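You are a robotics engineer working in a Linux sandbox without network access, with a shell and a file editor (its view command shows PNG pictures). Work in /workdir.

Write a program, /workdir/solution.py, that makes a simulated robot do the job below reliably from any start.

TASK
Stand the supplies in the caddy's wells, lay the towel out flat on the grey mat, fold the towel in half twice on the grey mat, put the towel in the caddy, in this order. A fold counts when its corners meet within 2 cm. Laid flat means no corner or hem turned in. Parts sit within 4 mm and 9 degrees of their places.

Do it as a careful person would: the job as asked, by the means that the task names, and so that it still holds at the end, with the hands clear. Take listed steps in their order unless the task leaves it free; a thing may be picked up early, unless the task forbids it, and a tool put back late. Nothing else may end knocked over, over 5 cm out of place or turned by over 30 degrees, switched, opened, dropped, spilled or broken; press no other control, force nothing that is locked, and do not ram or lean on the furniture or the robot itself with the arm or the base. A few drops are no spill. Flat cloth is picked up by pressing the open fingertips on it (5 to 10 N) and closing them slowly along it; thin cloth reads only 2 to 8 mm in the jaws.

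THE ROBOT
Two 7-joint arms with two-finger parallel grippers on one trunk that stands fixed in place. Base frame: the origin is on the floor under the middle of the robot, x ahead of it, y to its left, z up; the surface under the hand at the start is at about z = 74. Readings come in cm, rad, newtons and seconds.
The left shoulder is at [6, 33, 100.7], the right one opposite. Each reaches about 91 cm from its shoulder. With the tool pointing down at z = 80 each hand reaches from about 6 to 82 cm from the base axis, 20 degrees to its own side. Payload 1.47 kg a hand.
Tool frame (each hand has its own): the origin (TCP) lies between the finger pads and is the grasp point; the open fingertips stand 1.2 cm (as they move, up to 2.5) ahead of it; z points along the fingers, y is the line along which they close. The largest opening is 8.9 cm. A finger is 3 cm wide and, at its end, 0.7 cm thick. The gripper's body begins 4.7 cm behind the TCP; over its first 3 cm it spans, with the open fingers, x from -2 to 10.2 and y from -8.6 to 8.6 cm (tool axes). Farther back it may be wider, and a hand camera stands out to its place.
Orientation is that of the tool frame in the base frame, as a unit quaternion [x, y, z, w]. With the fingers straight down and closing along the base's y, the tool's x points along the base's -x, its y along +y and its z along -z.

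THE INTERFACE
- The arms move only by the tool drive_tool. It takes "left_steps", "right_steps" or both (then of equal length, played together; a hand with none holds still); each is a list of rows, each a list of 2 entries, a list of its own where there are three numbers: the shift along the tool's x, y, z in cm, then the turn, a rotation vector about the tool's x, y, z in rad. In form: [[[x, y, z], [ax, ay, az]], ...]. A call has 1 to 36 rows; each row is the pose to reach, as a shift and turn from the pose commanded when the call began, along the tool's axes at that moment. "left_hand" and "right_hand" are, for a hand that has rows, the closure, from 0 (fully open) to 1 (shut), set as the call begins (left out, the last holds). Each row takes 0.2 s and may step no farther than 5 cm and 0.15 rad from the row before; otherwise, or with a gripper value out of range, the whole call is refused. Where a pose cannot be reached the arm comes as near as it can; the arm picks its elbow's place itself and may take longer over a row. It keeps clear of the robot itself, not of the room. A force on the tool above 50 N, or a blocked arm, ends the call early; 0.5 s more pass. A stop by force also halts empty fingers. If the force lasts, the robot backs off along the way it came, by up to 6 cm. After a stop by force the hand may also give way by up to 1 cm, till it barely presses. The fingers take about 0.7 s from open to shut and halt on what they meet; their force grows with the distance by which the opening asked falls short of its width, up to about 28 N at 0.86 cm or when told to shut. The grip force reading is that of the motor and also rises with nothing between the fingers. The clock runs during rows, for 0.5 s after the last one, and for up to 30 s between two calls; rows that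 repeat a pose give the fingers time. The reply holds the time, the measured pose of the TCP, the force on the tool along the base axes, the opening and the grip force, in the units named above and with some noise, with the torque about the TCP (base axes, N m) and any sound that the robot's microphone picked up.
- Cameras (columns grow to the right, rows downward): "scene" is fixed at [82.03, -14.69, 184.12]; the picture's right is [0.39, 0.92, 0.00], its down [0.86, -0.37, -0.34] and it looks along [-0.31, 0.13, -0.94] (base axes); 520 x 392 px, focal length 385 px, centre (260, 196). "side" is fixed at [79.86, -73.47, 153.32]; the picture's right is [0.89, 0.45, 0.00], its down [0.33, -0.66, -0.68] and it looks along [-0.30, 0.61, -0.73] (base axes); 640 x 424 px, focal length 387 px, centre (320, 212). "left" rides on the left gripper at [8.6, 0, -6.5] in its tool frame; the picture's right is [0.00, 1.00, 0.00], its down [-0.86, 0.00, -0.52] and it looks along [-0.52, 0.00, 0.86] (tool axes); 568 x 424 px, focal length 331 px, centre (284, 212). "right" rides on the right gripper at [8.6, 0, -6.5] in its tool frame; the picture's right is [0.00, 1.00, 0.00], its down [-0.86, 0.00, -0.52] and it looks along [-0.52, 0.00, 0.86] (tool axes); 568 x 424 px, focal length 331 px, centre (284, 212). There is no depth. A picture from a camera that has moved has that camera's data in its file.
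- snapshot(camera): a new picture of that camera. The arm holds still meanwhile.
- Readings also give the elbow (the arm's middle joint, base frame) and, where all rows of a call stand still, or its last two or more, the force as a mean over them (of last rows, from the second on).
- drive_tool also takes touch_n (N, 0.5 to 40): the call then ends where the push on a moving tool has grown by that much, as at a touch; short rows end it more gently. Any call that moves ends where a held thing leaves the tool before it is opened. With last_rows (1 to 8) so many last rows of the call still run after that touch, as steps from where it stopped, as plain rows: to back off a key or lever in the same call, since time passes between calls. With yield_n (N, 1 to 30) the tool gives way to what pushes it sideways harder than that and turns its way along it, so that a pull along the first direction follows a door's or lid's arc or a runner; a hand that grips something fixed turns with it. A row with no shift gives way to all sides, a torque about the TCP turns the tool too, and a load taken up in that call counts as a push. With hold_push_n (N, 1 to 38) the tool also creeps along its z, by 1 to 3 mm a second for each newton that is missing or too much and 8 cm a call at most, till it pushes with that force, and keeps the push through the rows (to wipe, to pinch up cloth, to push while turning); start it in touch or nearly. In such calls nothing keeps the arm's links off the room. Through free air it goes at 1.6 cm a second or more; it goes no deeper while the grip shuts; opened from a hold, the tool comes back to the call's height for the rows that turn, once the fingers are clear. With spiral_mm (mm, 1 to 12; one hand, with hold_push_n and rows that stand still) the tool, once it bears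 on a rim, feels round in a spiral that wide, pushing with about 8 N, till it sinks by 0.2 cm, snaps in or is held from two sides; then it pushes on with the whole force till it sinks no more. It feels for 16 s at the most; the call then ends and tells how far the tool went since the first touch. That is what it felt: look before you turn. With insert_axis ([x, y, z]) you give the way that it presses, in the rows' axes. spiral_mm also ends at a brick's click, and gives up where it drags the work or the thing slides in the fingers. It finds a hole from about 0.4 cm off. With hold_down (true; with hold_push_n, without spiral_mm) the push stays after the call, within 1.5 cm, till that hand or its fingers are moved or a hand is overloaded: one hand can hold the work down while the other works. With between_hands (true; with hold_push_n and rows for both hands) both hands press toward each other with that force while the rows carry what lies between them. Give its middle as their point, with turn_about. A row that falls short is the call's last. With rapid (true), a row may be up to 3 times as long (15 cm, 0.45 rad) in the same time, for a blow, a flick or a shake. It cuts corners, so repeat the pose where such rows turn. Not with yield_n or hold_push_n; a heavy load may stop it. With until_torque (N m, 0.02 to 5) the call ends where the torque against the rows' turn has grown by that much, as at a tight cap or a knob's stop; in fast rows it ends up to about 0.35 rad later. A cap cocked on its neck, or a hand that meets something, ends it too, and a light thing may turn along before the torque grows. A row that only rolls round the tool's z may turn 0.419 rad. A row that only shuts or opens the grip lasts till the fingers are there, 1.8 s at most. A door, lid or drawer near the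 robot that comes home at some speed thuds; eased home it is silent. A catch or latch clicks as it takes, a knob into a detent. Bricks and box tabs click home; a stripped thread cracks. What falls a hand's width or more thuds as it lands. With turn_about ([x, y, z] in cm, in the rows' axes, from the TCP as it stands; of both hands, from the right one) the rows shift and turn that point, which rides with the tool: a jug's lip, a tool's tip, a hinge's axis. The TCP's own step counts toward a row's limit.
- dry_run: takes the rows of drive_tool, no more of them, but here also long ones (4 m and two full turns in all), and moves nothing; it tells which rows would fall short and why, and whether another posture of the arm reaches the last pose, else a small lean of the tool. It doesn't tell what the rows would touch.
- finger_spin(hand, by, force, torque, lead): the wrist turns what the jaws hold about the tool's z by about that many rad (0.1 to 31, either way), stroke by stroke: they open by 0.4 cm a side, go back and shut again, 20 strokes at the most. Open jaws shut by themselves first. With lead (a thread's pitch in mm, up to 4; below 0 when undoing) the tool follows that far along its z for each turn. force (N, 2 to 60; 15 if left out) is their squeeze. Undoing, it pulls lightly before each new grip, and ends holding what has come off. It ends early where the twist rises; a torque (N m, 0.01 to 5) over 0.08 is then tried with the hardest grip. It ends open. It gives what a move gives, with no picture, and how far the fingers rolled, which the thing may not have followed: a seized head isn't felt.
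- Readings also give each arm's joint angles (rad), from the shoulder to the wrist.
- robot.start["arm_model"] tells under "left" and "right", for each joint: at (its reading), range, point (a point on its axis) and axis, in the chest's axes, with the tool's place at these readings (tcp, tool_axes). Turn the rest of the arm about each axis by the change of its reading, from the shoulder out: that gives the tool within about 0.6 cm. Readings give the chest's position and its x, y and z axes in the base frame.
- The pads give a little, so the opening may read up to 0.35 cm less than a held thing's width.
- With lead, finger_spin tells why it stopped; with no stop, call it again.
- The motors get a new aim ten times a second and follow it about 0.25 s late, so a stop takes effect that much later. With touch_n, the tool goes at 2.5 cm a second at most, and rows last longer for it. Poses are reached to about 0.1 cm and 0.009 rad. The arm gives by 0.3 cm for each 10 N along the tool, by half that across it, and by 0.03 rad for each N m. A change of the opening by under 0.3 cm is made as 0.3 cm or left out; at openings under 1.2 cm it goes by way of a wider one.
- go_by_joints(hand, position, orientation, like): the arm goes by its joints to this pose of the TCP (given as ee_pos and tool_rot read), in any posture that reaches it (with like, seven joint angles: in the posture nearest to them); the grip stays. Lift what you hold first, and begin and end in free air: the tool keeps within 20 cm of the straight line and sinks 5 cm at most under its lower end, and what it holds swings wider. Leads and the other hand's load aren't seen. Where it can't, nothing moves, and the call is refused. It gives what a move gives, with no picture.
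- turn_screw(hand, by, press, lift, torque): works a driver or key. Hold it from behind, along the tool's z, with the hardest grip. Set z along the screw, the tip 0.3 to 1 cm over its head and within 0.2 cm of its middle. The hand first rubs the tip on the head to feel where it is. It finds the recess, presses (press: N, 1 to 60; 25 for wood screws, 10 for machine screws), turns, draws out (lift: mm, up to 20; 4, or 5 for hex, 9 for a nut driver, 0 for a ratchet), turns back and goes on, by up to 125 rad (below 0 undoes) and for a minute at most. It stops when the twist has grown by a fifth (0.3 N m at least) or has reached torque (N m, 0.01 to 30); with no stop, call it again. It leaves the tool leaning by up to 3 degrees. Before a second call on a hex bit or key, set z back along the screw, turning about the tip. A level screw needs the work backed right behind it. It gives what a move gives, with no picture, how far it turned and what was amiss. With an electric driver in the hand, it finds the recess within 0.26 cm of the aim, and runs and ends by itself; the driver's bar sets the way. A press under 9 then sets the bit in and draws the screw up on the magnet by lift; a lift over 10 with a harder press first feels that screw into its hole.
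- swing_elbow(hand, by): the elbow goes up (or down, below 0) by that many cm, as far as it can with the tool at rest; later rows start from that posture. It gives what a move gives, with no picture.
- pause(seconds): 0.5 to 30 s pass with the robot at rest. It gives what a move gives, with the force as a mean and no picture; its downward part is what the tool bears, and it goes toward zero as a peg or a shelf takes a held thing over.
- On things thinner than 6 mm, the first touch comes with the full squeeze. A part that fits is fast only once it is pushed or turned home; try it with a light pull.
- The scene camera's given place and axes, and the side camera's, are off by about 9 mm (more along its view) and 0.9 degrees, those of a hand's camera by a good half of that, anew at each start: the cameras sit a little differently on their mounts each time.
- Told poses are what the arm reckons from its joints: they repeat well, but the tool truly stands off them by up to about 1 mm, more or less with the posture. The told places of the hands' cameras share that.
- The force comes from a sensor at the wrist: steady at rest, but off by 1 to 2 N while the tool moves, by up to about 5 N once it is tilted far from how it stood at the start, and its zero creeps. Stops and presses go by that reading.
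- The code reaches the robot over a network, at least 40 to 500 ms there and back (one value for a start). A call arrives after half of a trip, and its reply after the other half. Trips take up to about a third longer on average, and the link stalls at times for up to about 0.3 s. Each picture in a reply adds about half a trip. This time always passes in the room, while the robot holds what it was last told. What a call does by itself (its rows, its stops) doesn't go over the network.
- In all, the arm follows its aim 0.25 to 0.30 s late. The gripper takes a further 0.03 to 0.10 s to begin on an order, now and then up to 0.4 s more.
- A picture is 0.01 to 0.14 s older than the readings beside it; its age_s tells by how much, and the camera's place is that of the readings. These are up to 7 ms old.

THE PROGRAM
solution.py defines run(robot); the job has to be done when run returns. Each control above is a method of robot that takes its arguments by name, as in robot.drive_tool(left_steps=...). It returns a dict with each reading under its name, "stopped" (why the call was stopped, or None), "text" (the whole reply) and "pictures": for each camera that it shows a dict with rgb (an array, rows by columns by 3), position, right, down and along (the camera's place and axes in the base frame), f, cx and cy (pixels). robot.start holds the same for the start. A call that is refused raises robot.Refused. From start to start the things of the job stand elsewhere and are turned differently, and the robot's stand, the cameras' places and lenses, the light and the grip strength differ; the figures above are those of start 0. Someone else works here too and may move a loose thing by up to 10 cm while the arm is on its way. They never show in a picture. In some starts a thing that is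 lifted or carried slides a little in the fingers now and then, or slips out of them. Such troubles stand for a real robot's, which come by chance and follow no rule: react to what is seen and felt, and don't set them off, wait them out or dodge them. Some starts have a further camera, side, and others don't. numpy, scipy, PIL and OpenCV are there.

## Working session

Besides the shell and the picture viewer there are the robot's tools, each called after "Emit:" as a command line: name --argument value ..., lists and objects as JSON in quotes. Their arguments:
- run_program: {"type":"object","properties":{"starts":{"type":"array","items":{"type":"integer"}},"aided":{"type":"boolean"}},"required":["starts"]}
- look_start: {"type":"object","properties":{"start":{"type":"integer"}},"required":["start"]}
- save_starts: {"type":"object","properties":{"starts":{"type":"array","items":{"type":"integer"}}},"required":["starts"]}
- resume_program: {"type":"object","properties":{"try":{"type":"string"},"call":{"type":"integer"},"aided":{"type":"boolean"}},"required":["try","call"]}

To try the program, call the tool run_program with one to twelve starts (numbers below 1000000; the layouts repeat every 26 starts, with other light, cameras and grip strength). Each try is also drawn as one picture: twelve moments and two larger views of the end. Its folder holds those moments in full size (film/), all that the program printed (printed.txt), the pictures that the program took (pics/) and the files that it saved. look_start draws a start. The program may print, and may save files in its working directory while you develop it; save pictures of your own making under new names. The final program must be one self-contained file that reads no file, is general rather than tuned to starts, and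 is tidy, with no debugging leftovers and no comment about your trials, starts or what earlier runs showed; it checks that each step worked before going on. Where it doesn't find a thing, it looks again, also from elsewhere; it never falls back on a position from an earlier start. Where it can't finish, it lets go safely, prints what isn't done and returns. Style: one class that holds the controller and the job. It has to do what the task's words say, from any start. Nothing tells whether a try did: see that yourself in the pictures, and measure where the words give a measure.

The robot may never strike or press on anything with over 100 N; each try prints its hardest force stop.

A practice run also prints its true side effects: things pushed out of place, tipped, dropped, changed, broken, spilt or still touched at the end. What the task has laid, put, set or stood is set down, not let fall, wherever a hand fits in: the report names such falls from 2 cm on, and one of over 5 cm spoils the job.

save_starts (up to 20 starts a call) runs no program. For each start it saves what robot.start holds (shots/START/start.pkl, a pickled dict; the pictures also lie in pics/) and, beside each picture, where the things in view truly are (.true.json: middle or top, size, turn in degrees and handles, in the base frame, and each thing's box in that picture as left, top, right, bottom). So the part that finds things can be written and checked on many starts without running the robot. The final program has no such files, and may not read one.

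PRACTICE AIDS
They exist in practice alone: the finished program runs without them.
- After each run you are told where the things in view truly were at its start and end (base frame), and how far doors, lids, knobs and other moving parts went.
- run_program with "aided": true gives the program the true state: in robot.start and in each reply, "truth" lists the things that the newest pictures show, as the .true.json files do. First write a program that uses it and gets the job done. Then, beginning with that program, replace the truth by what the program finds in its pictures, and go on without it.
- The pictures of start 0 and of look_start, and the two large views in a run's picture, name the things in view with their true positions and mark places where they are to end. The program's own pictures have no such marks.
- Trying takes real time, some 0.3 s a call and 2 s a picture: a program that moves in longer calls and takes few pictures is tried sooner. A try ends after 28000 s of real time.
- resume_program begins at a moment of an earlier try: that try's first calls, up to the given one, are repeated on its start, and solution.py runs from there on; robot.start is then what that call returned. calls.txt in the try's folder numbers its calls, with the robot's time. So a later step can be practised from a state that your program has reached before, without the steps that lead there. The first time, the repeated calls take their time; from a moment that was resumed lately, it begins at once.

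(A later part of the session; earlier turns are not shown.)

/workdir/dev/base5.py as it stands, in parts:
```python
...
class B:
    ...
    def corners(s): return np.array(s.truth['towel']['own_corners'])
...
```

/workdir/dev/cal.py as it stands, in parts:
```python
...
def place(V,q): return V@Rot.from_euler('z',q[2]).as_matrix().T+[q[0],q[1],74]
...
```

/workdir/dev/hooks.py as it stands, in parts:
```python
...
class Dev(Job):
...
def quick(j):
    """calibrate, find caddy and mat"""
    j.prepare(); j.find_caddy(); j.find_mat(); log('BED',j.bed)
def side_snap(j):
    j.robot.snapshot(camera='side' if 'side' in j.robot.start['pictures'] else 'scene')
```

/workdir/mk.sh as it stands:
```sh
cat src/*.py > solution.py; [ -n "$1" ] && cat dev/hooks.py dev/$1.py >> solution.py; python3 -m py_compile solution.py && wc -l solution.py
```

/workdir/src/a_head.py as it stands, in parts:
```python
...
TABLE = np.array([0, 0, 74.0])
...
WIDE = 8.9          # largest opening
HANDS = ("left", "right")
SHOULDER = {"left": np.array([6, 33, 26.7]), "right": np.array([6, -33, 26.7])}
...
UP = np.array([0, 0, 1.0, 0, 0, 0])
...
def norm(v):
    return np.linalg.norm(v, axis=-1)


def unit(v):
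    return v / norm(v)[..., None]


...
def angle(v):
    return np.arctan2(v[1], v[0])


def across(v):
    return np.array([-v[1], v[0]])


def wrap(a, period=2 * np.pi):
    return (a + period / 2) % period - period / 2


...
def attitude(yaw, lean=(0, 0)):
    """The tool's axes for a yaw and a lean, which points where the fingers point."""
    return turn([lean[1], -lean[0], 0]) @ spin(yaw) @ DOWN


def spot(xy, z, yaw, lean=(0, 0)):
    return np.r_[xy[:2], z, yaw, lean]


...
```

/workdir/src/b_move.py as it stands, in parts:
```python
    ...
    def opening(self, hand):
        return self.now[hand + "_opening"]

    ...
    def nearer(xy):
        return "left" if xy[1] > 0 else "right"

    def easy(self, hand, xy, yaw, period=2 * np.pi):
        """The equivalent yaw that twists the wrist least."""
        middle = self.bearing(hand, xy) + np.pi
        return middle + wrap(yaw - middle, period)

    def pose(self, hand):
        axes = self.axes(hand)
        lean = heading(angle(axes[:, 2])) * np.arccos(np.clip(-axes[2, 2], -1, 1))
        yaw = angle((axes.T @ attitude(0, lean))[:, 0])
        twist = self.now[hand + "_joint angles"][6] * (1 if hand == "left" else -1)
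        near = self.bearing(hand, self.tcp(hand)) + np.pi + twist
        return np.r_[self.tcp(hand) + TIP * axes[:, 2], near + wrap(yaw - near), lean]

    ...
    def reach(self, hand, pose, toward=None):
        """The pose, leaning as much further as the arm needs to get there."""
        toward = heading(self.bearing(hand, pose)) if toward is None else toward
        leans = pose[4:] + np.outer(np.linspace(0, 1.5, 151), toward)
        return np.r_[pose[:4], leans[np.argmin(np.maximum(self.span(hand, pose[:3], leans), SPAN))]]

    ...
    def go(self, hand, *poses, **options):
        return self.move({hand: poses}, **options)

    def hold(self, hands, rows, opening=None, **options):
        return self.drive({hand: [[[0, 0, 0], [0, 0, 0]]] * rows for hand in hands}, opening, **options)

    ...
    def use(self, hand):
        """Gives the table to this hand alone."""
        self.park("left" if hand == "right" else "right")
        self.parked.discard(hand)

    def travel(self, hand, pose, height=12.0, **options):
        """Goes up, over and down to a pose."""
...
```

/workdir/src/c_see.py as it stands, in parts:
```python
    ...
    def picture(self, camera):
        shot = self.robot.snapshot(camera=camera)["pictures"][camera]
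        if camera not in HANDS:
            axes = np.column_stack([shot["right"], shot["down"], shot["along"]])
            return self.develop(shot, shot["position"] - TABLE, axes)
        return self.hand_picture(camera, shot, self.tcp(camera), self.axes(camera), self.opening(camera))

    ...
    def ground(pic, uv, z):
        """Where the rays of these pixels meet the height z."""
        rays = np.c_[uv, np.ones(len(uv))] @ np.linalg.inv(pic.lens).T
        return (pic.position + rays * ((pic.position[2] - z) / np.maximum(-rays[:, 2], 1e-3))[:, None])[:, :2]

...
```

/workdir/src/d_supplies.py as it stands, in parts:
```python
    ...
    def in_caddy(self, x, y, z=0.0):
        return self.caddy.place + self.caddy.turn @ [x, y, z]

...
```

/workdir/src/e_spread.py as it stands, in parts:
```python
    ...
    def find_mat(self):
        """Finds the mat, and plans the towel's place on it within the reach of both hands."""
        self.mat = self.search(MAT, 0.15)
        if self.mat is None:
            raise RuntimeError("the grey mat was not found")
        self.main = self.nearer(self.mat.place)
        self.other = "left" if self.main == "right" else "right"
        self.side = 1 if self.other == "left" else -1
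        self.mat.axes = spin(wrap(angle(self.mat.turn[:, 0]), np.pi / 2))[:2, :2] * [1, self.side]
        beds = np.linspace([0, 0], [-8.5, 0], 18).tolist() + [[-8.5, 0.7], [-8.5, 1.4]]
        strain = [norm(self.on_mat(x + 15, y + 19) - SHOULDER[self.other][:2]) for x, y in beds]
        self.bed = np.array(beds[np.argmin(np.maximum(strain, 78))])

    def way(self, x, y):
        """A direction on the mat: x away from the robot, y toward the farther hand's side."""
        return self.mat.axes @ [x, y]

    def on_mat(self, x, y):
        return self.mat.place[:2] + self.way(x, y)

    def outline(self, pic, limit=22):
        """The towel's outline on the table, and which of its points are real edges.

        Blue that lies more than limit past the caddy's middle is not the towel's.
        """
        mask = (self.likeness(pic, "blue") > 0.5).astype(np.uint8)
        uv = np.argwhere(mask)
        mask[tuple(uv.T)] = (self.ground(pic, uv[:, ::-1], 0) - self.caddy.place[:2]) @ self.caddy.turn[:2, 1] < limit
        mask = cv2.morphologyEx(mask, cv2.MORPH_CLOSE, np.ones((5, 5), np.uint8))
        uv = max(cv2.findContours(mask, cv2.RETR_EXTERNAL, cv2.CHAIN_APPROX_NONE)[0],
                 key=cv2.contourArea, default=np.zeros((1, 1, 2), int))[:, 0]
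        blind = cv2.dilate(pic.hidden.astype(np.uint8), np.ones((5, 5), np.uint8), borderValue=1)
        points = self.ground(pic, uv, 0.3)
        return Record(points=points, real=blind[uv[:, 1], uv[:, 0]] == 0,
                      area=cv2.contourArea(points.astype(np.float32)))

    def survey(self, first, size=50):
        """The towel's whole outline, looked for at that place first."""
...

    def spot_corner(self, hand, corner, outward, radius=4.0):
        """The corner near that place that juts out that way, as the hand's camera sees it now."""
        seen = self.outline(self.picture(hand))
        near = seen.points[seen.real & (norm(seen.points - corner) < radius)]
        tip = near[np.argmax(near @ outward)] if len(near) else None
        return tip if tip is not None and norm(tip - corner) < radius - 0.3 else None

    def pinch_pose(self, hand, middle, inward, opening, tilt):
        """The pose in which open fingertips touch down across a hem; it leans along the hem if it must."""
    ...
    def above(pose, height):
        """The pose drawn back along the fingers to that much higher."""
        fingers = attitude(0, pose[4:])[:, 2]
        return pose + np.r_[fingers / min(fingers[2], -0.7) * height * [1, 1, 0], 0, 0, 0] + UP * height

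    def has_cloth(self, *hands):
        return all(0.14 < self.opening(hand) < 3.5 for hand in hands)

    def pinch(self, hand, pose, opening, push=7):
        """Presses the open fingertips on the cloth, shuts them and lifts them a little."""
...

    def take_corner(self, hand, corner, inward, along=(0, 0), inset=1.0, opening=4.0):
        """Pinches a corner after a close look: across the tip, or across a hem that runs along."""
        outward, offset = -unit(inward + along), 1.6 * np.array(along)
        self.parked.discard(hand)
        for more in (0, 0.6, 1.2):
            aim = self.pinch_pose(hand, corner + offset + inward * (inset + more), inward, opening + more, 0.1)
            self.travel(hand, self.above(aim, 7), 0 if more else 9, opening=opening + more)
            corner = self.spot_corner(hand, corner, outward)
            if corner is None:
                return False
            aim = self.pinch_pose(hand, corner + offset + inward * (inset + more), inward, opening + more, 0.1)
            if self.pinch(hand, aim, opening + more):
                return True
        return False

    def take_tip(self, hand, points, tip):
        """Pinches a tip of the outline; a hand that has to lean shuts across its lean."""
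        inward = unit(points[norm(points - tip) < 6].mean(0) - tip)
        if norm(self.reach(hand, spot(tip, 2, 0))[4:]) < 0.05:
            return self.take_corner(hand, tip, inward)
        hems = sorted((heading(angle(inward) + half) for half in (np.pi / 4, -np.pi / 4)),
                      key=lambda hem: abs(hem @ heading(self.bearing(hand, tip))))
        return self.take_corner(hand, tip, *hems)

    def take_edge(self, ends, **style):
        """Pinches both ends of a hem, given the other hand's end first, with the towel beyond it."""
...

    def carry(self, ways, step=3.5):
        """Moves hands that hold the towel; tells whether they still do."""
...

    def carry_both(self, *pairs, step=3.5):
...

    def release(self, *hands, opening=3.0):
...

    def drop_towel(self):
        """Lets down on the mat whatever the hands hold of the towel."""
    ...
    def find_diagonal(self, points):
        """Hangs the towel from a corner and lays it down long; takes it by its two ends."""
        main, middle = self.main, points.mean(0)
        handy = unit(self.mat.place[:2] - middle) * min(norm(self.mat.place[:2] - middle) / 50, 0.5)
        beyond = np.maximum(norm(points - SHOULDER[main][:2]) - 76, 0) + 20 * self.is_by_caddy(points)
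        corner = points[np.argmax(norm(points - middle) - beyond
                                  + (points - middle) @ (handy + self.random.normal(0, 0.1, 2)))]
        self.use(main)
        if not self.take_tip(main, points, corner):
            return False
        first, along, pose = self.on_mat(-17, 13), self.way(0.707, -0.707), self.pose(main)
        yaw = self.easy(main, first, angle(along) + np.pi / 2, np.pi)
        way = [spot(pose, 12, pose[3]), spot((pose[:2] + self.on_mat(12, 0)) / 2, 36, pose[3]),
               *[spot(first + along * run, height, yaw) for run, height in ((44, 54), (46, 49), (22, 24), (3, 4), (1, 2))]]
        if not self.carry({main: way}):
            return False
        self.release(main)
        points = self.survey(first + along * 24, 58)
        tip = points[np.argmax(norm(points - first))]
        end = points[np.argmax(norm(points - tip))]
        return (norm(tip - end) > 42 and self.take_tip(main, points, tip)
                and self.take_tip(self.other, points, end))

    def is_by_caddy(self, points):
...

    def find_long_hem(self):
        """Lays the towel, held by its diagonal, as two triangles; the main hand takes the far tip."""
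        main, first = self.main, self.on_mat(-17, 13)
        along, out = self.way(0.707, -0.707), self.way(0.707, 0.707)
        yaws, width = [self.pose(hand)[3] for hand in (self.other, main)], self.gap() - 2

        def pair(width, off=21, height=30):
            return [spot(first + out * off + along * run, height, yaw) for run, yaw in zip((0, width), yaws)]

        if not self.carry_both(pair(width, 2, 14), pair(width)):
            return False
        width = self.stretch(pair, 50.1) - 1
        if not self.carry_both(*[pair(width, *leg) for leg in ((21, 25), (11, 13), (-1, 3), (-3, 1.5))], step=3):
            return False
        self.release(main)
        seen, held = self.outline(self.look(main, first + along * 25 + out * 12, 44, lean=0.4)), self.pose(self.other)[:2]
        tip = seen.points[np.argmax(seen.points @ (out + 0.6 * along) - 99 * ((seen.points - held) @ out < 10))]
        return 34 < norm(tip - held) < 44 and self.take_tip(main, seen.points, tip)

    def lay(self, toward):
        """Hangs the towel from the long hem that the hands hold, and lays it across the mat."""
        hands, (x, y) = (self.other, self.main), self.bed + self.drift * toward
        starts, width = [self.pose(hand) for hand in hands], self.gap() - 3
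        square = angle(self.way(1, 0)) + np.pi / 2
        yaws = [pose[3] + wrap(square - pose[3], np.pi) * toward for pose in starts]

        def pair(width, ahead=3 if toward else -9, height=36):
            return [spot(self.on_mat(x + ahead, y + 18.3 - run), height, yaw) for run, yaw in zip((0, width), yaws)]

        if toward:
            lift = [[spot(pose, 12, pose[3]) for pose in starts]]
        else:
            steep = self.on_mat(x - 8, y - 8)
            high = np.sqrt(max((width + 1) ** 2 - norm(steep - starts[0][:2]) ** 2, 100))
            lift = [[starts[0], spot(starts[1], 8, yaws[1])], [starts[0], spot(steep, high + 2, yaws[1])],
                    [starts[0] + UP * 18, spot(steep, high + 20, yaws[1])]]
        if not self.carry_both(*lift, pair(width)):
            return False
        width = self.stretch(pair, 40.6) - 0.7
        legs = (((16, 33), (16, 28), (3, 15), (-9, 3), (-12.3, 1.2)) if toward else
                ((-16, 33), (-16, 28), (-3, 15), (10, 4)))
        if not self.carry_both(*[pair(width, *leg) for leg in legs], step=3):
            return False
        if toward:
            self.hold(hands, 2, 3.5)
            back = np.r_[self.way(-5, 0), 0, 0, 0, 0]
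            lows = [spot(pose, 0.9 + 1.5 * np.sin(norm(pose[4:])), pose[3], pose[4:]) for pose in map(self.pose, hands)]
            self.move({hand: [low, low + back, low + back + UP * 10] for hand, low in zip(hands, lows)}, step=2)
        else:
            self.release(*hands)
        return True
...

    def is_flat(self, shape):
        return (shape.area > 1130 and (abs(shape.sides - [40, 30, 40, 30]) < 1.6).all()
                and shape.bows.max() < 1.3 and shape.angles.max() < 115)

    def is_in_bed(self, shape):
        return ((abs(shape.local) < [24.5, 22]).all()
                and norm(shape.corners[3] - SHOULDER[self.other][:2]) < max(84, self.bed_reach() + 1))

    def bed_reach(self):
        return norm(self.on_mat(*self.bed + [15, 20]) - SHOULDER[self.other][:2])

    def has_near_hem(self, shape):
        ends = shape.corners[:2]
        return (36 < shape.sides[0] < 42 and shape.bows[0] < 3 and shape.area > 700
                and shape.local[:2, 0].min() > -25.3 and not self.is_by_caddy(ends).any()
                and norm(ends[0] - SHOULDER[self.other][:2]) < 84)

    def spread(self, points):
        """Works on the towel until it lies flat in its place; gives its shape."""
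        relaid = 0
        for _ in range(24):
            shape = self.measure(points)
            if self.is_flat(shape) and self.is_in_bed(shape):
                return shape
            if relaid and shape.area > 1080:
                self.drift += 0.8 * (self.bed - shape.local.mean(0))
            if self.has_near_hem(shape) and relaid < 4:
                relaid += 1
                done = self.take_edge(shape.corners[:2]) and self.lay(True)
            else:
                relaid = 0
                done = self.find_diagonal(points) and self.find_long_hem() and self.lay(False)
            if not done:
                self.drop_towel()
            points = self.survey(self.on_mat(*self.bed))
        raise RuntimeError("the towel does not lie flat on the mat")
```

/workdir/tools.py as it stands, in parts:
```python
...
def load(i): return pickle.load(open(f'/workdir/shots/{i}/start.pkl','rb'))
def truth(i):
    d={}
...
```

View /workdir/v/a.png

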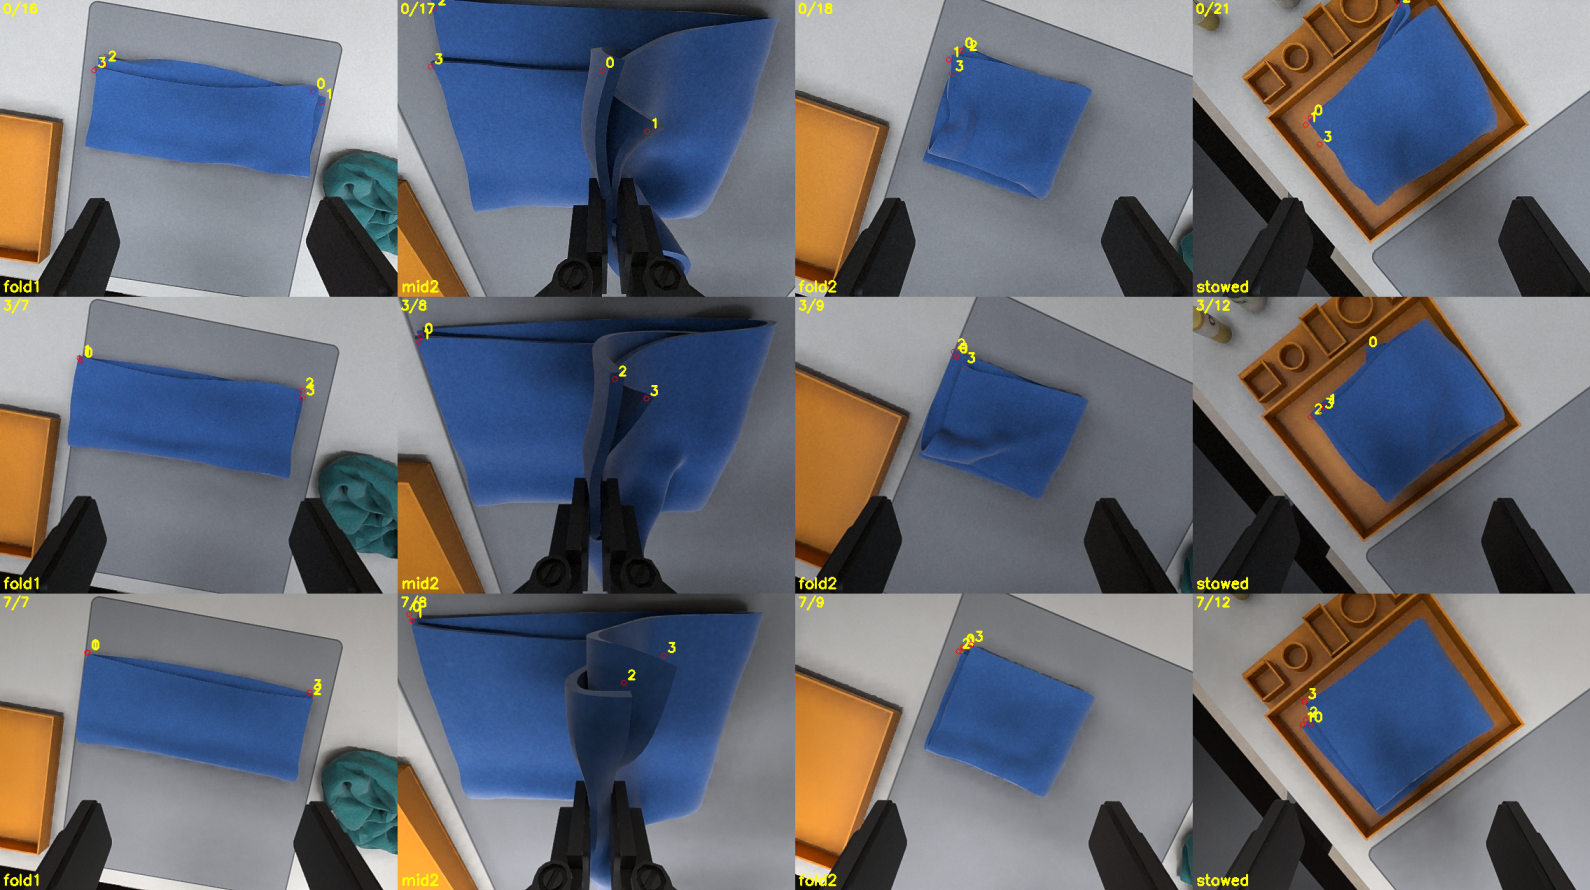

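```bash
cd /workdir && python3 - <<'E'
from tools import *
L=[]
for i in range(26):
    t=truth(i); L.append((i,t['grey mat']['top'][:2] if 'grey mat' in t else None, 'S' if 'side' in load(i)['pictures'] else ''))
print(sorted(L,key=lambda x:x[1][1] if x[1] else 0))
E
cp -r src /tmp/src_017
python3 - <<'E'
import re
p='/workdir/src/e_spread.py'; s=open(p).read()
def rep(a,b):
    global s
    assert s.count(a)==1,(a,s.count(a)); s=s.replace(a,b)
rep('''        beds = np.linspace([0, 0], [-8.5, 0], 18).tolist() + [[-8.5, 0.7], [-8.5, 1.4]]
        strain = [norm(self.on_mat(x + 15, y + 19) - SHOULDER[self.other][:2]) for x, y in beds]
        self.bed = np.array(beds[np.argmin(np.maximum(strain, 78))])
''','''        self.bed = np.array([np.clip(self.farthest(76) - 15, -8.3, -2), np.clip((6 - self.farthest(82)) / 3, 0, 1.7)])

    def farthest(self, radius, y=19):
        """How far out along its side of the mat the farther hand gets within that radius."""
        x, y = (self.on_mat(0, y) - SHOULDER[self.other][:2]) @ self.mat.axes
        return np.sqrt(max(radius ** 2 - y ** 2, 0)) - x
''')
rep('''    def outline(self, pic, limit=22):
        """The towel's outline on the table, and which of its points are real edges.
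''','''    def outline(self, pic, height=0.3, limit=22):
        """The towel's outline at that height, and which of its points are real edges.
''')
rep("points = self.ground(pic, uv, 0.3)\n        return Record(points","points = self.ground(pic, uv, height)\n        return Record(points")
rep('''    def spot_corner(self, hand, corner, outward, radius=4.0):
        """The corner near that place that juts out that way, as the hand's camera sees it now."""
        seen = self.outline(self.picture(hand))
''','''    def spot_corner(self, hand, corner, outward, radius=4.0, height=0.3):
        """The corner near that place that juts out that way, as the hand's camera sees it now."""
        seen = self.outline(self.picture(hand), height)
''')
rep('''    def take_corner(self, hand, corner, inward, along=(0, 0), inset=1.0, opening=4.0):
        """Pinches a corner after a close look: across the tip, or across a hem that runs along."""
        outward, offset = -unit(inward + along), 1.6 * np.array(along)
        self.parked.discard(hand)
        for more in (0, 0.6, 1.2):
            aim = self.pinch_pose(hand, corner + offset + inward * (inset + more), inward, opening + more, 0.1)
            self.travel(hand, self.above(aim, 7), 0 if more else 9, opening=opening + more)
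            corner = self.spot_corner(hand, corner, outward)
            if corner is None:
                return False
            aim = self.pinch_pose(hand, corner + offset + inward * (inset + more), inward, opening + more, 0.1)
            if self.pinch(hand, aim, opening + more):
                return True
        return False
''','''    def take_corner(self, hand, corner, inward, along=(0, 0), inset=1.0, opening=4.0, tilt=0.1, aside=1.6, radius=4.0):
        """Pinches a corner after a close look: across the tip, or across a hem that runs along."""
        outward, offset = -unit(inward + along), aside * np.array(along)
        self.parked.discard(hand)
        for more in (0, 0.6, 1.2):
            aim = self.pinch_pose(hand, corner + offset + inward * (inset + more), inward, opening + more, tilt)
            self.travel(hand, self.above(aim, 7), 0 if more else 9, opening=opening + more)
            corner = self.spot_corner(hand, corner, outward, radius)
            if corner is None:
                return False
            aim = self.pinch_pose(hand, corner + offset + inward * (inset + more), inward, opening + more, tilt)
            if self.pinch(hand, aim, opening + more):
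                return True
        return False
''')
rep("return self.take_corner(hand, tip, inward)\n","return self.take_corner(hand, tip, inward, radius=7)\n")
rep("return self.take_corner(hand, tip, *hems)","return self.take_corner(hand, tip, *hems, radius=7)")
rep("((44, 54), (46, 49), (22, 24), (3, 4), (1, 2))","((50, 54), (52, 53), (42, 46), (19, 22), (2, 4), (0, 2))")
rep('''        if not self.carry_both(*[pair(width, *leg) for leg in ((21, 25), (11, 13), (-1, 3), (-3, 1.5))], step=3):
            return False
''','''        legs = (21, 26), (11, 13), (-1, 3), (-3, 1.5)
        if not self.has_cloth(*HANDS) or not self.carry_both(*[pair(width, *leg) for leg in legs], step=3):
            return False
''')
rep('''        hands, (x, y) = (self.other, self.main), self.bed + self.drift * toward
''','''        hands, (x, y) = (self.other, self.main), self.bed + self.drift * toward
        far = self.farthest(86, y + 18.3) - x
''')
rep("def pair(width, ahead=3 if toward else -9, height=36):","def pair(width, ahead=3 if toward else -12 - x, height=36):")
rep('''        if toward:
            lift = [[spot(pose, 12, pose[3]) for pose in starts]]
''','''        if toward or not steep:
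            lift = [[spot(pose, 12, pose[3]) for pose in starts]]
''')
rep("def lay(self, toward):","def lay(self, toward, steep=False):")
rep('''            steep = self.on_mat(x - 8, y - 8)
            high = np.sqrt(max((width + 1) ** 2 - norm(steep - starts[0][:2]) ** 2, 100))
            lift = [[starts[0], spot(starts[1], 8, yaws[1])], [starts[0], spot(steep, high + 2, yaws[1])],
                    [starts[0] + UP * 18, spot(steep, high + 20, yaws[1])]]
''','''            over = self.on_mat(-10, y - 8)
            high = np.sqrt(max((width + 1) ** 2 - norm(over - starts[0][:2]) ** 2, 100))
            lift = [[starts[0], spot(starts[1], 8, yaws[1])], [starts[0], spot(over, high + 2, yaws[1])],
                    [starts[0] + UP * 18, spot(over, high + 20, yaws[1])]]
''')
rep("yaws = [pose[3] + wrap(square - pose[3], np.pi) * toward for pose in starts]","yaws = [pose[3] + wrap(square - pose[3], np.pi) * (not steep) for pose in starts]")
rep('''        legs = (((16, 33), (16, 28), (3, 15), (-9, 3), (-12.3, 1.2)) if toward else
                ((-16, 33), (-16, 28), (-3, 15), (10, 4)))
        if not self.carry_both(*[pair(width, *leg) for leg in legs], step=3):
''','''        first = min(far, 23) if toward else -25.5 - x
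        legs = (((first, 33), (first, 31), (first - 9, 24), (1, 12), (-9, 3), (-12.8, 1.2)) if toward else
                ((first, 34), (first, 32), (first + 10, 25), (min(far, first + 37), 4)))
        if not self.has_cloth(*hands) or not self.carry_both(*[pair(width, *leg) for leg in legs], step=3):
''')
a=s.index('    def is_flat'); s=s[:a]+'''    def is_flat(self, shape):
        return (shape.area > 1190 and (abs(shape.sides - [39.6, 31.3, 39.6, 31.3]) < 1.4).all()
                and shape.bows.max() < 1.3 and shape.angles.max() < 112)

    def is_in_bed(self, shape):
        return ((abs(shape.local) < [25, 22.5]).all()
                and shape.local[3, 0] < max(self.farthest(84, shape.local[3, 1]), self.bed[0] + 16.5))

    def has_near_hem(self, shape):
        ends = shape.corners[:2]
        return (33 < shape.sides[0] < 43 and shape.bows[0] < 6 and shape.area > 750
                and shape.local[:2, 0].min() > -25.8 and not self.is_by_caddy(ends).any()
                and norm(ends[0] - SHOULDER[self.other][:2]) < 84)

    def spread(self, points):
        """Works on the towel until it lies flat in its place; gives its shape.

        The hem that trails in a lay comes out straight, so laying away and toward take turns.
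        """
        lays = 0
        for _ in range(30):
            shape = self.measure(points)
            flat = self.is_flat(shape)
            if flat and self.is_in_bed(shape):
                return shape
            if flat and lays % 2 == 0:
                self.drift = np.clip(self.drift + 0.6 * (self.bed - shape.local.mean(0)), -2, 2)
            if self.has_near_hem(shape) and 0 < lays < 8:
                toward = flat or lays % 2 == 1
                lays += 2 - (lays + toward + 1) % 2
                done = self.take_edge(shape.corners[:2], inset=0.9, opening=3.4) and self.lay(toward)
            else:
                lays = 1
                done = self.find_diagonal(points) and self.find_long_hem() and self.lay(False, True)
            if not done:
                self.drop_towel()
            points = self.survey(self.on_mat(*self.bed))
        raise RuntimeError("the towel does not lie flat on the mat")
'''
open(p,'w').write(s)
E
cat > src/f_fold.py <<'E'

    # ---------------------------------------------------------------- folding and stowing

    def swing(self, ends, height, low, outwards):
        """Leads held hems over in an arc to (corner, offset) each; looks at the corners on the way."""
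        starts = {hand: self.pose(hand) for hand in ends}

        def arc(hand, legs):
            goal = np.add(*ends[hand])
            floor = low + 1.2 * norm(self.reach(hand, spot(goal, 2, 0))[4:])
            return [spot(starts[hand][:2] + (goal - starts[hand][:2]) * share, max(height * rise, floor), starts[hand][3])
                    for share, rise in legs]

        if not self.carry({hand: arc(hand, ((0.1, 0.55), (0.3, 0.95), (0.5, 1), (0.7, 0.9), (0.7, 0.9))) for hand in ends}, 2.5):
            return False
        for hand, outward in zip(ends, outwards):
            corner = self.spot_corner(hand, ends[hand][0], outward, 3)
            ends[hand] = ends[hand][0] if corner is None else corner, ends[hand][1]
        if not self.carry({hand: arc(hand, ((0.9, 0.55), (1, 0), (1, 0))) for hand in ends}, 2.5):
            return False
        self.release(*ends)
        return True

    def fold_once(self, flat, short=1.8, shift=0.7):
        """Both hands lay the near hem on the far one.

        The top layer goes a little to the left, as the outer one takes the longer way in the next fold.
        """
        along = unit(flat.corners[2] - flat.corners[3])
        ahead = across(along) * self.side
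        offset = -short * ahead - shift * self.side * along
        ends = {self.other: (flat.corners[3], offset + 1.6 * along), self.main: (flat.corners[2], offset - 1.6 * along)}
        return (self.take_edge(flat.corners[:2], inset=0.8, opening=3.0)
                and self.swing(ends, 7, 2, (unit(ahead - along), unit(ahead + along))))

    def far_side(self, shape):
        """A folded shape's far corners, right and left, and its directions to the left and ahead."""
        near, far = shape.corners[:2][::-self.side], shape.corners[2:][::self.side]
        left = unit(near[1] - near[0] + far[1] - far[0])
        return *far, left, -across(left)

    def fold_again(self, strip, short=3.0, aside=6.0, height=10, low=2.5, **style):
        """One hand lays the strip's right end on its left end."""
        first, last, left, ahead = self.far_side(strip)
        self.use(self.main)
        return (self.take_corner(self.main, first, left, -ahead, aside=aside, **style)
                and self.swing({self.main: (last, -aside * ahead - short * left)}, height, low, [unit(ahead + left)]))
E
cat > dev/run_fold.py <<'E'
import os
def C4(j): return np.array(j.truth['towel']['own_corners'])-TABLE
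def rel(j,order=None):
    C=C4(j); o=np.argsort(C[:,2]) if order is None else order; D=C[o]-np.r_[C[o[0],:2],0]
    return ' '.join(f'{x:.1f},{y:.1f},{z:.1f}' for x,y,z in D[1:])+f' R{norm(C[:,None,:2]-C[:,:2]).max():.1f}'
def traced(j,out):
    def lay(toward,steep=False):
        ok=Dev.lay(j,toward,steep); out.append(('T' if toward else 'S' if steep else 'A')+('' if ok else '!')); return ok
    def measure(p):
        s=Dev.measure(j,p); out.append(f"{100*j.truth['towel']['lies_open']:.0f}"); return s
    def drop():
        out.append('drop'); Dev.drop_towel(j)
    j.lay,j.measure,j.drop_towel=lay,measure,drop
F2=[dict(short=2.2,aside=6,inset=1.2,opening=3.6,tilt=.28),dict(short=3.2,aside=6,inset=1.6,opening=4.6,tilt=.22),dict(short=2.6,aside=4.5,inset=1.4,opening=4,tilt=.25)]
ST=['edge','diag','tip']
def stow_try(j,stack,kind,order):
    first,last,left,ahead=j.far_side(stack); hand=j.nearer(last+[0,7]); j.use(hand)
    d=-unit(left+ahead)
    if kind=='edge':
        ok=j.take_corner(hand,last,-left,-ahead,inset=1.4,opening=5.5,tilt=.42,aside=5.5); body=-left; L=18
    elif kind=='tip':
        ok=j.take_corner(hand,last,d,inset=2.0,opening=6,tilt=.4); body=d; L=22
    else:
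        yaw=j.easy(hand,last,angle(d),np.pi); p=j.reach(hand,spot(last+d*2.8,0.3,yaw))
        j.travel(hand,p+UP*7,opening=WIDE); c=j.spot_corner(hand,last,-d,4,1.0); c=last if c is None else c
        p=j.reach(hand,spot(c+d*2.8,0,yaw)); p[2]=1.5*abs(attitude(yaw,p[4:])[2,0])-.9
        j.go(hand,p+UP*3,p+UP*.5,p,touch_n=5)
        for o in (None,7.5,6,4,0): j.hold([hand],3 if o is None else 2,o,hold_push_n=4)
        j.rise(hand,3,step=2); ok=j.has_cloth(hand); body=d; L=22
    got=j.opening(hand); A=j.pose(hand)
    j.go(hand,spot(A[:2]+body*3,7,A[3]),spot(A[:2]+body*(L-5),L,A[3]),spot(A[:2]+body*L,L+5,A[3]),step=2.5,settle=3); side_snap(j); j.picture(hand); hang=rel(j,order)
    j.go(hand,spot(A[:2]+body*(L+1),L+2,A[3]),spot(A[:2]+body*(L-7),L-4,A[3]),spot(A[:2]+body*3,5,A[3],body*.2),spot(A[:2],3,A[3],body*.3),step=2)
    j.release(hand,opening=got+2.5)
    pts=j.survey(stack.corners.mean(0),34)
    print(' ',kind,got,'hang',hang.split()[-1],'->',rel(j,order)); return Dev.measure(j,pts)
def run(robot):
    j=Dev(robot); quick(j); out=[]; traced(j,out); seed=int(abs(j.mat.place[1])*7+j.now['left_ee_pos'][0]*0)+int(robot.start['left_ee_pos'][0]*100)
    pts=j.survey(j.in_caddy(28,-5))
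    for k in range(2):
        if j.now['t']>520: break
        flat=j.spread(pts); print(*out,f't={j.now["t"]:.0f}',flat.local.mean(0)-j.bed); out.clear()
        C=C4(j); idx=[np.argmin(norm(C[:,:2]-c)) for c in flat.corners]
        R,Lf=([1,2],[0,3]) if j.side>0 else ([0,3],[1,2])
        order=[idx[Lf[1]],idx[Lf[0]],idx[R[0]],idx[R[1]]]
        if not j.fold_once(flat): print('f1 failed'); j.drop_towel(); pts=j.survey(j.on_mat(*j.bed)); continue
        pts=j.survey(j.on_mat(*j.bed+[8,0]),42); strip=Dev.measure(j,pts); C=C4(j)
        print(' f1',(C[order[1]]-C[order[0]]).round(1),(C[order[2]]-C[order[3]]).round(1),strip.sides.round(1))
        v=(seed+k)%3
        if not j.fold_again(strip,**F2[v]): print('f2 failed'); j.drop_towel(); pts=j.survey(j.on_mat(*j.bed)); continue
        pts=j.survey(strip.corners.mean(0)+[0,10],34); stack=Dev.measure(j,pts)
        print(' f2',v,rel(j,order),stack.sides.round(1))
        for n in range(3):
            if stack.area>420 or stack.area<270: break
            stack=stow_try(j,stack,ST[(seed//3+k+n)%3],order)
        pts=j.survey(j.on_mat(*j.bed))
    print(j.notes,f't={j.now["t"]:.0f}')
E
sh mk.sh run_fold
```

```text
[(25, [54.0, -59.2], 'S'), (20, [49.0, -54.2], 'S'), (4, [49.0, -44.2], 'S'), (12, [49.0, -44.2], 'S'), (14, [54.0, -29.2], 'S'), (23, [54.0, -29.2], 'S'), (0, [49.0, -24.2], 'S'), (3, [49.0, -24.2], 'S'), (7, [49.0, -24.2], 'S'), (9, [49.0, -24.2], 'S'), (10, [49.0, -24.2], 'S'), (11, [49.0, -24.2], 'S'), (15, [49.0, -24.2], 'S'), (18, [49.0, -24.2], 'S'), (19, [49.0, -24.2], 'S'), (21, [49.0, -24.2], 'S'), (22, [49.0, -24.2], 'S'), (1, [54.0, -19.2], 'S'), (2, [54.0, -19.2], 'S'), (8, [54.0, -19.2], 'S'), (16, [54.0, -19.2], 'S'), (5, [49.0, -14.2], 'S'), (6, [49.0, 5.8], 'S'), (24, [54.0, 10.8], 'S'), (13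, [49.0, 15.8], 'S'), (17, [49.0, 20.8], 'S')]
1209 solution.py
```

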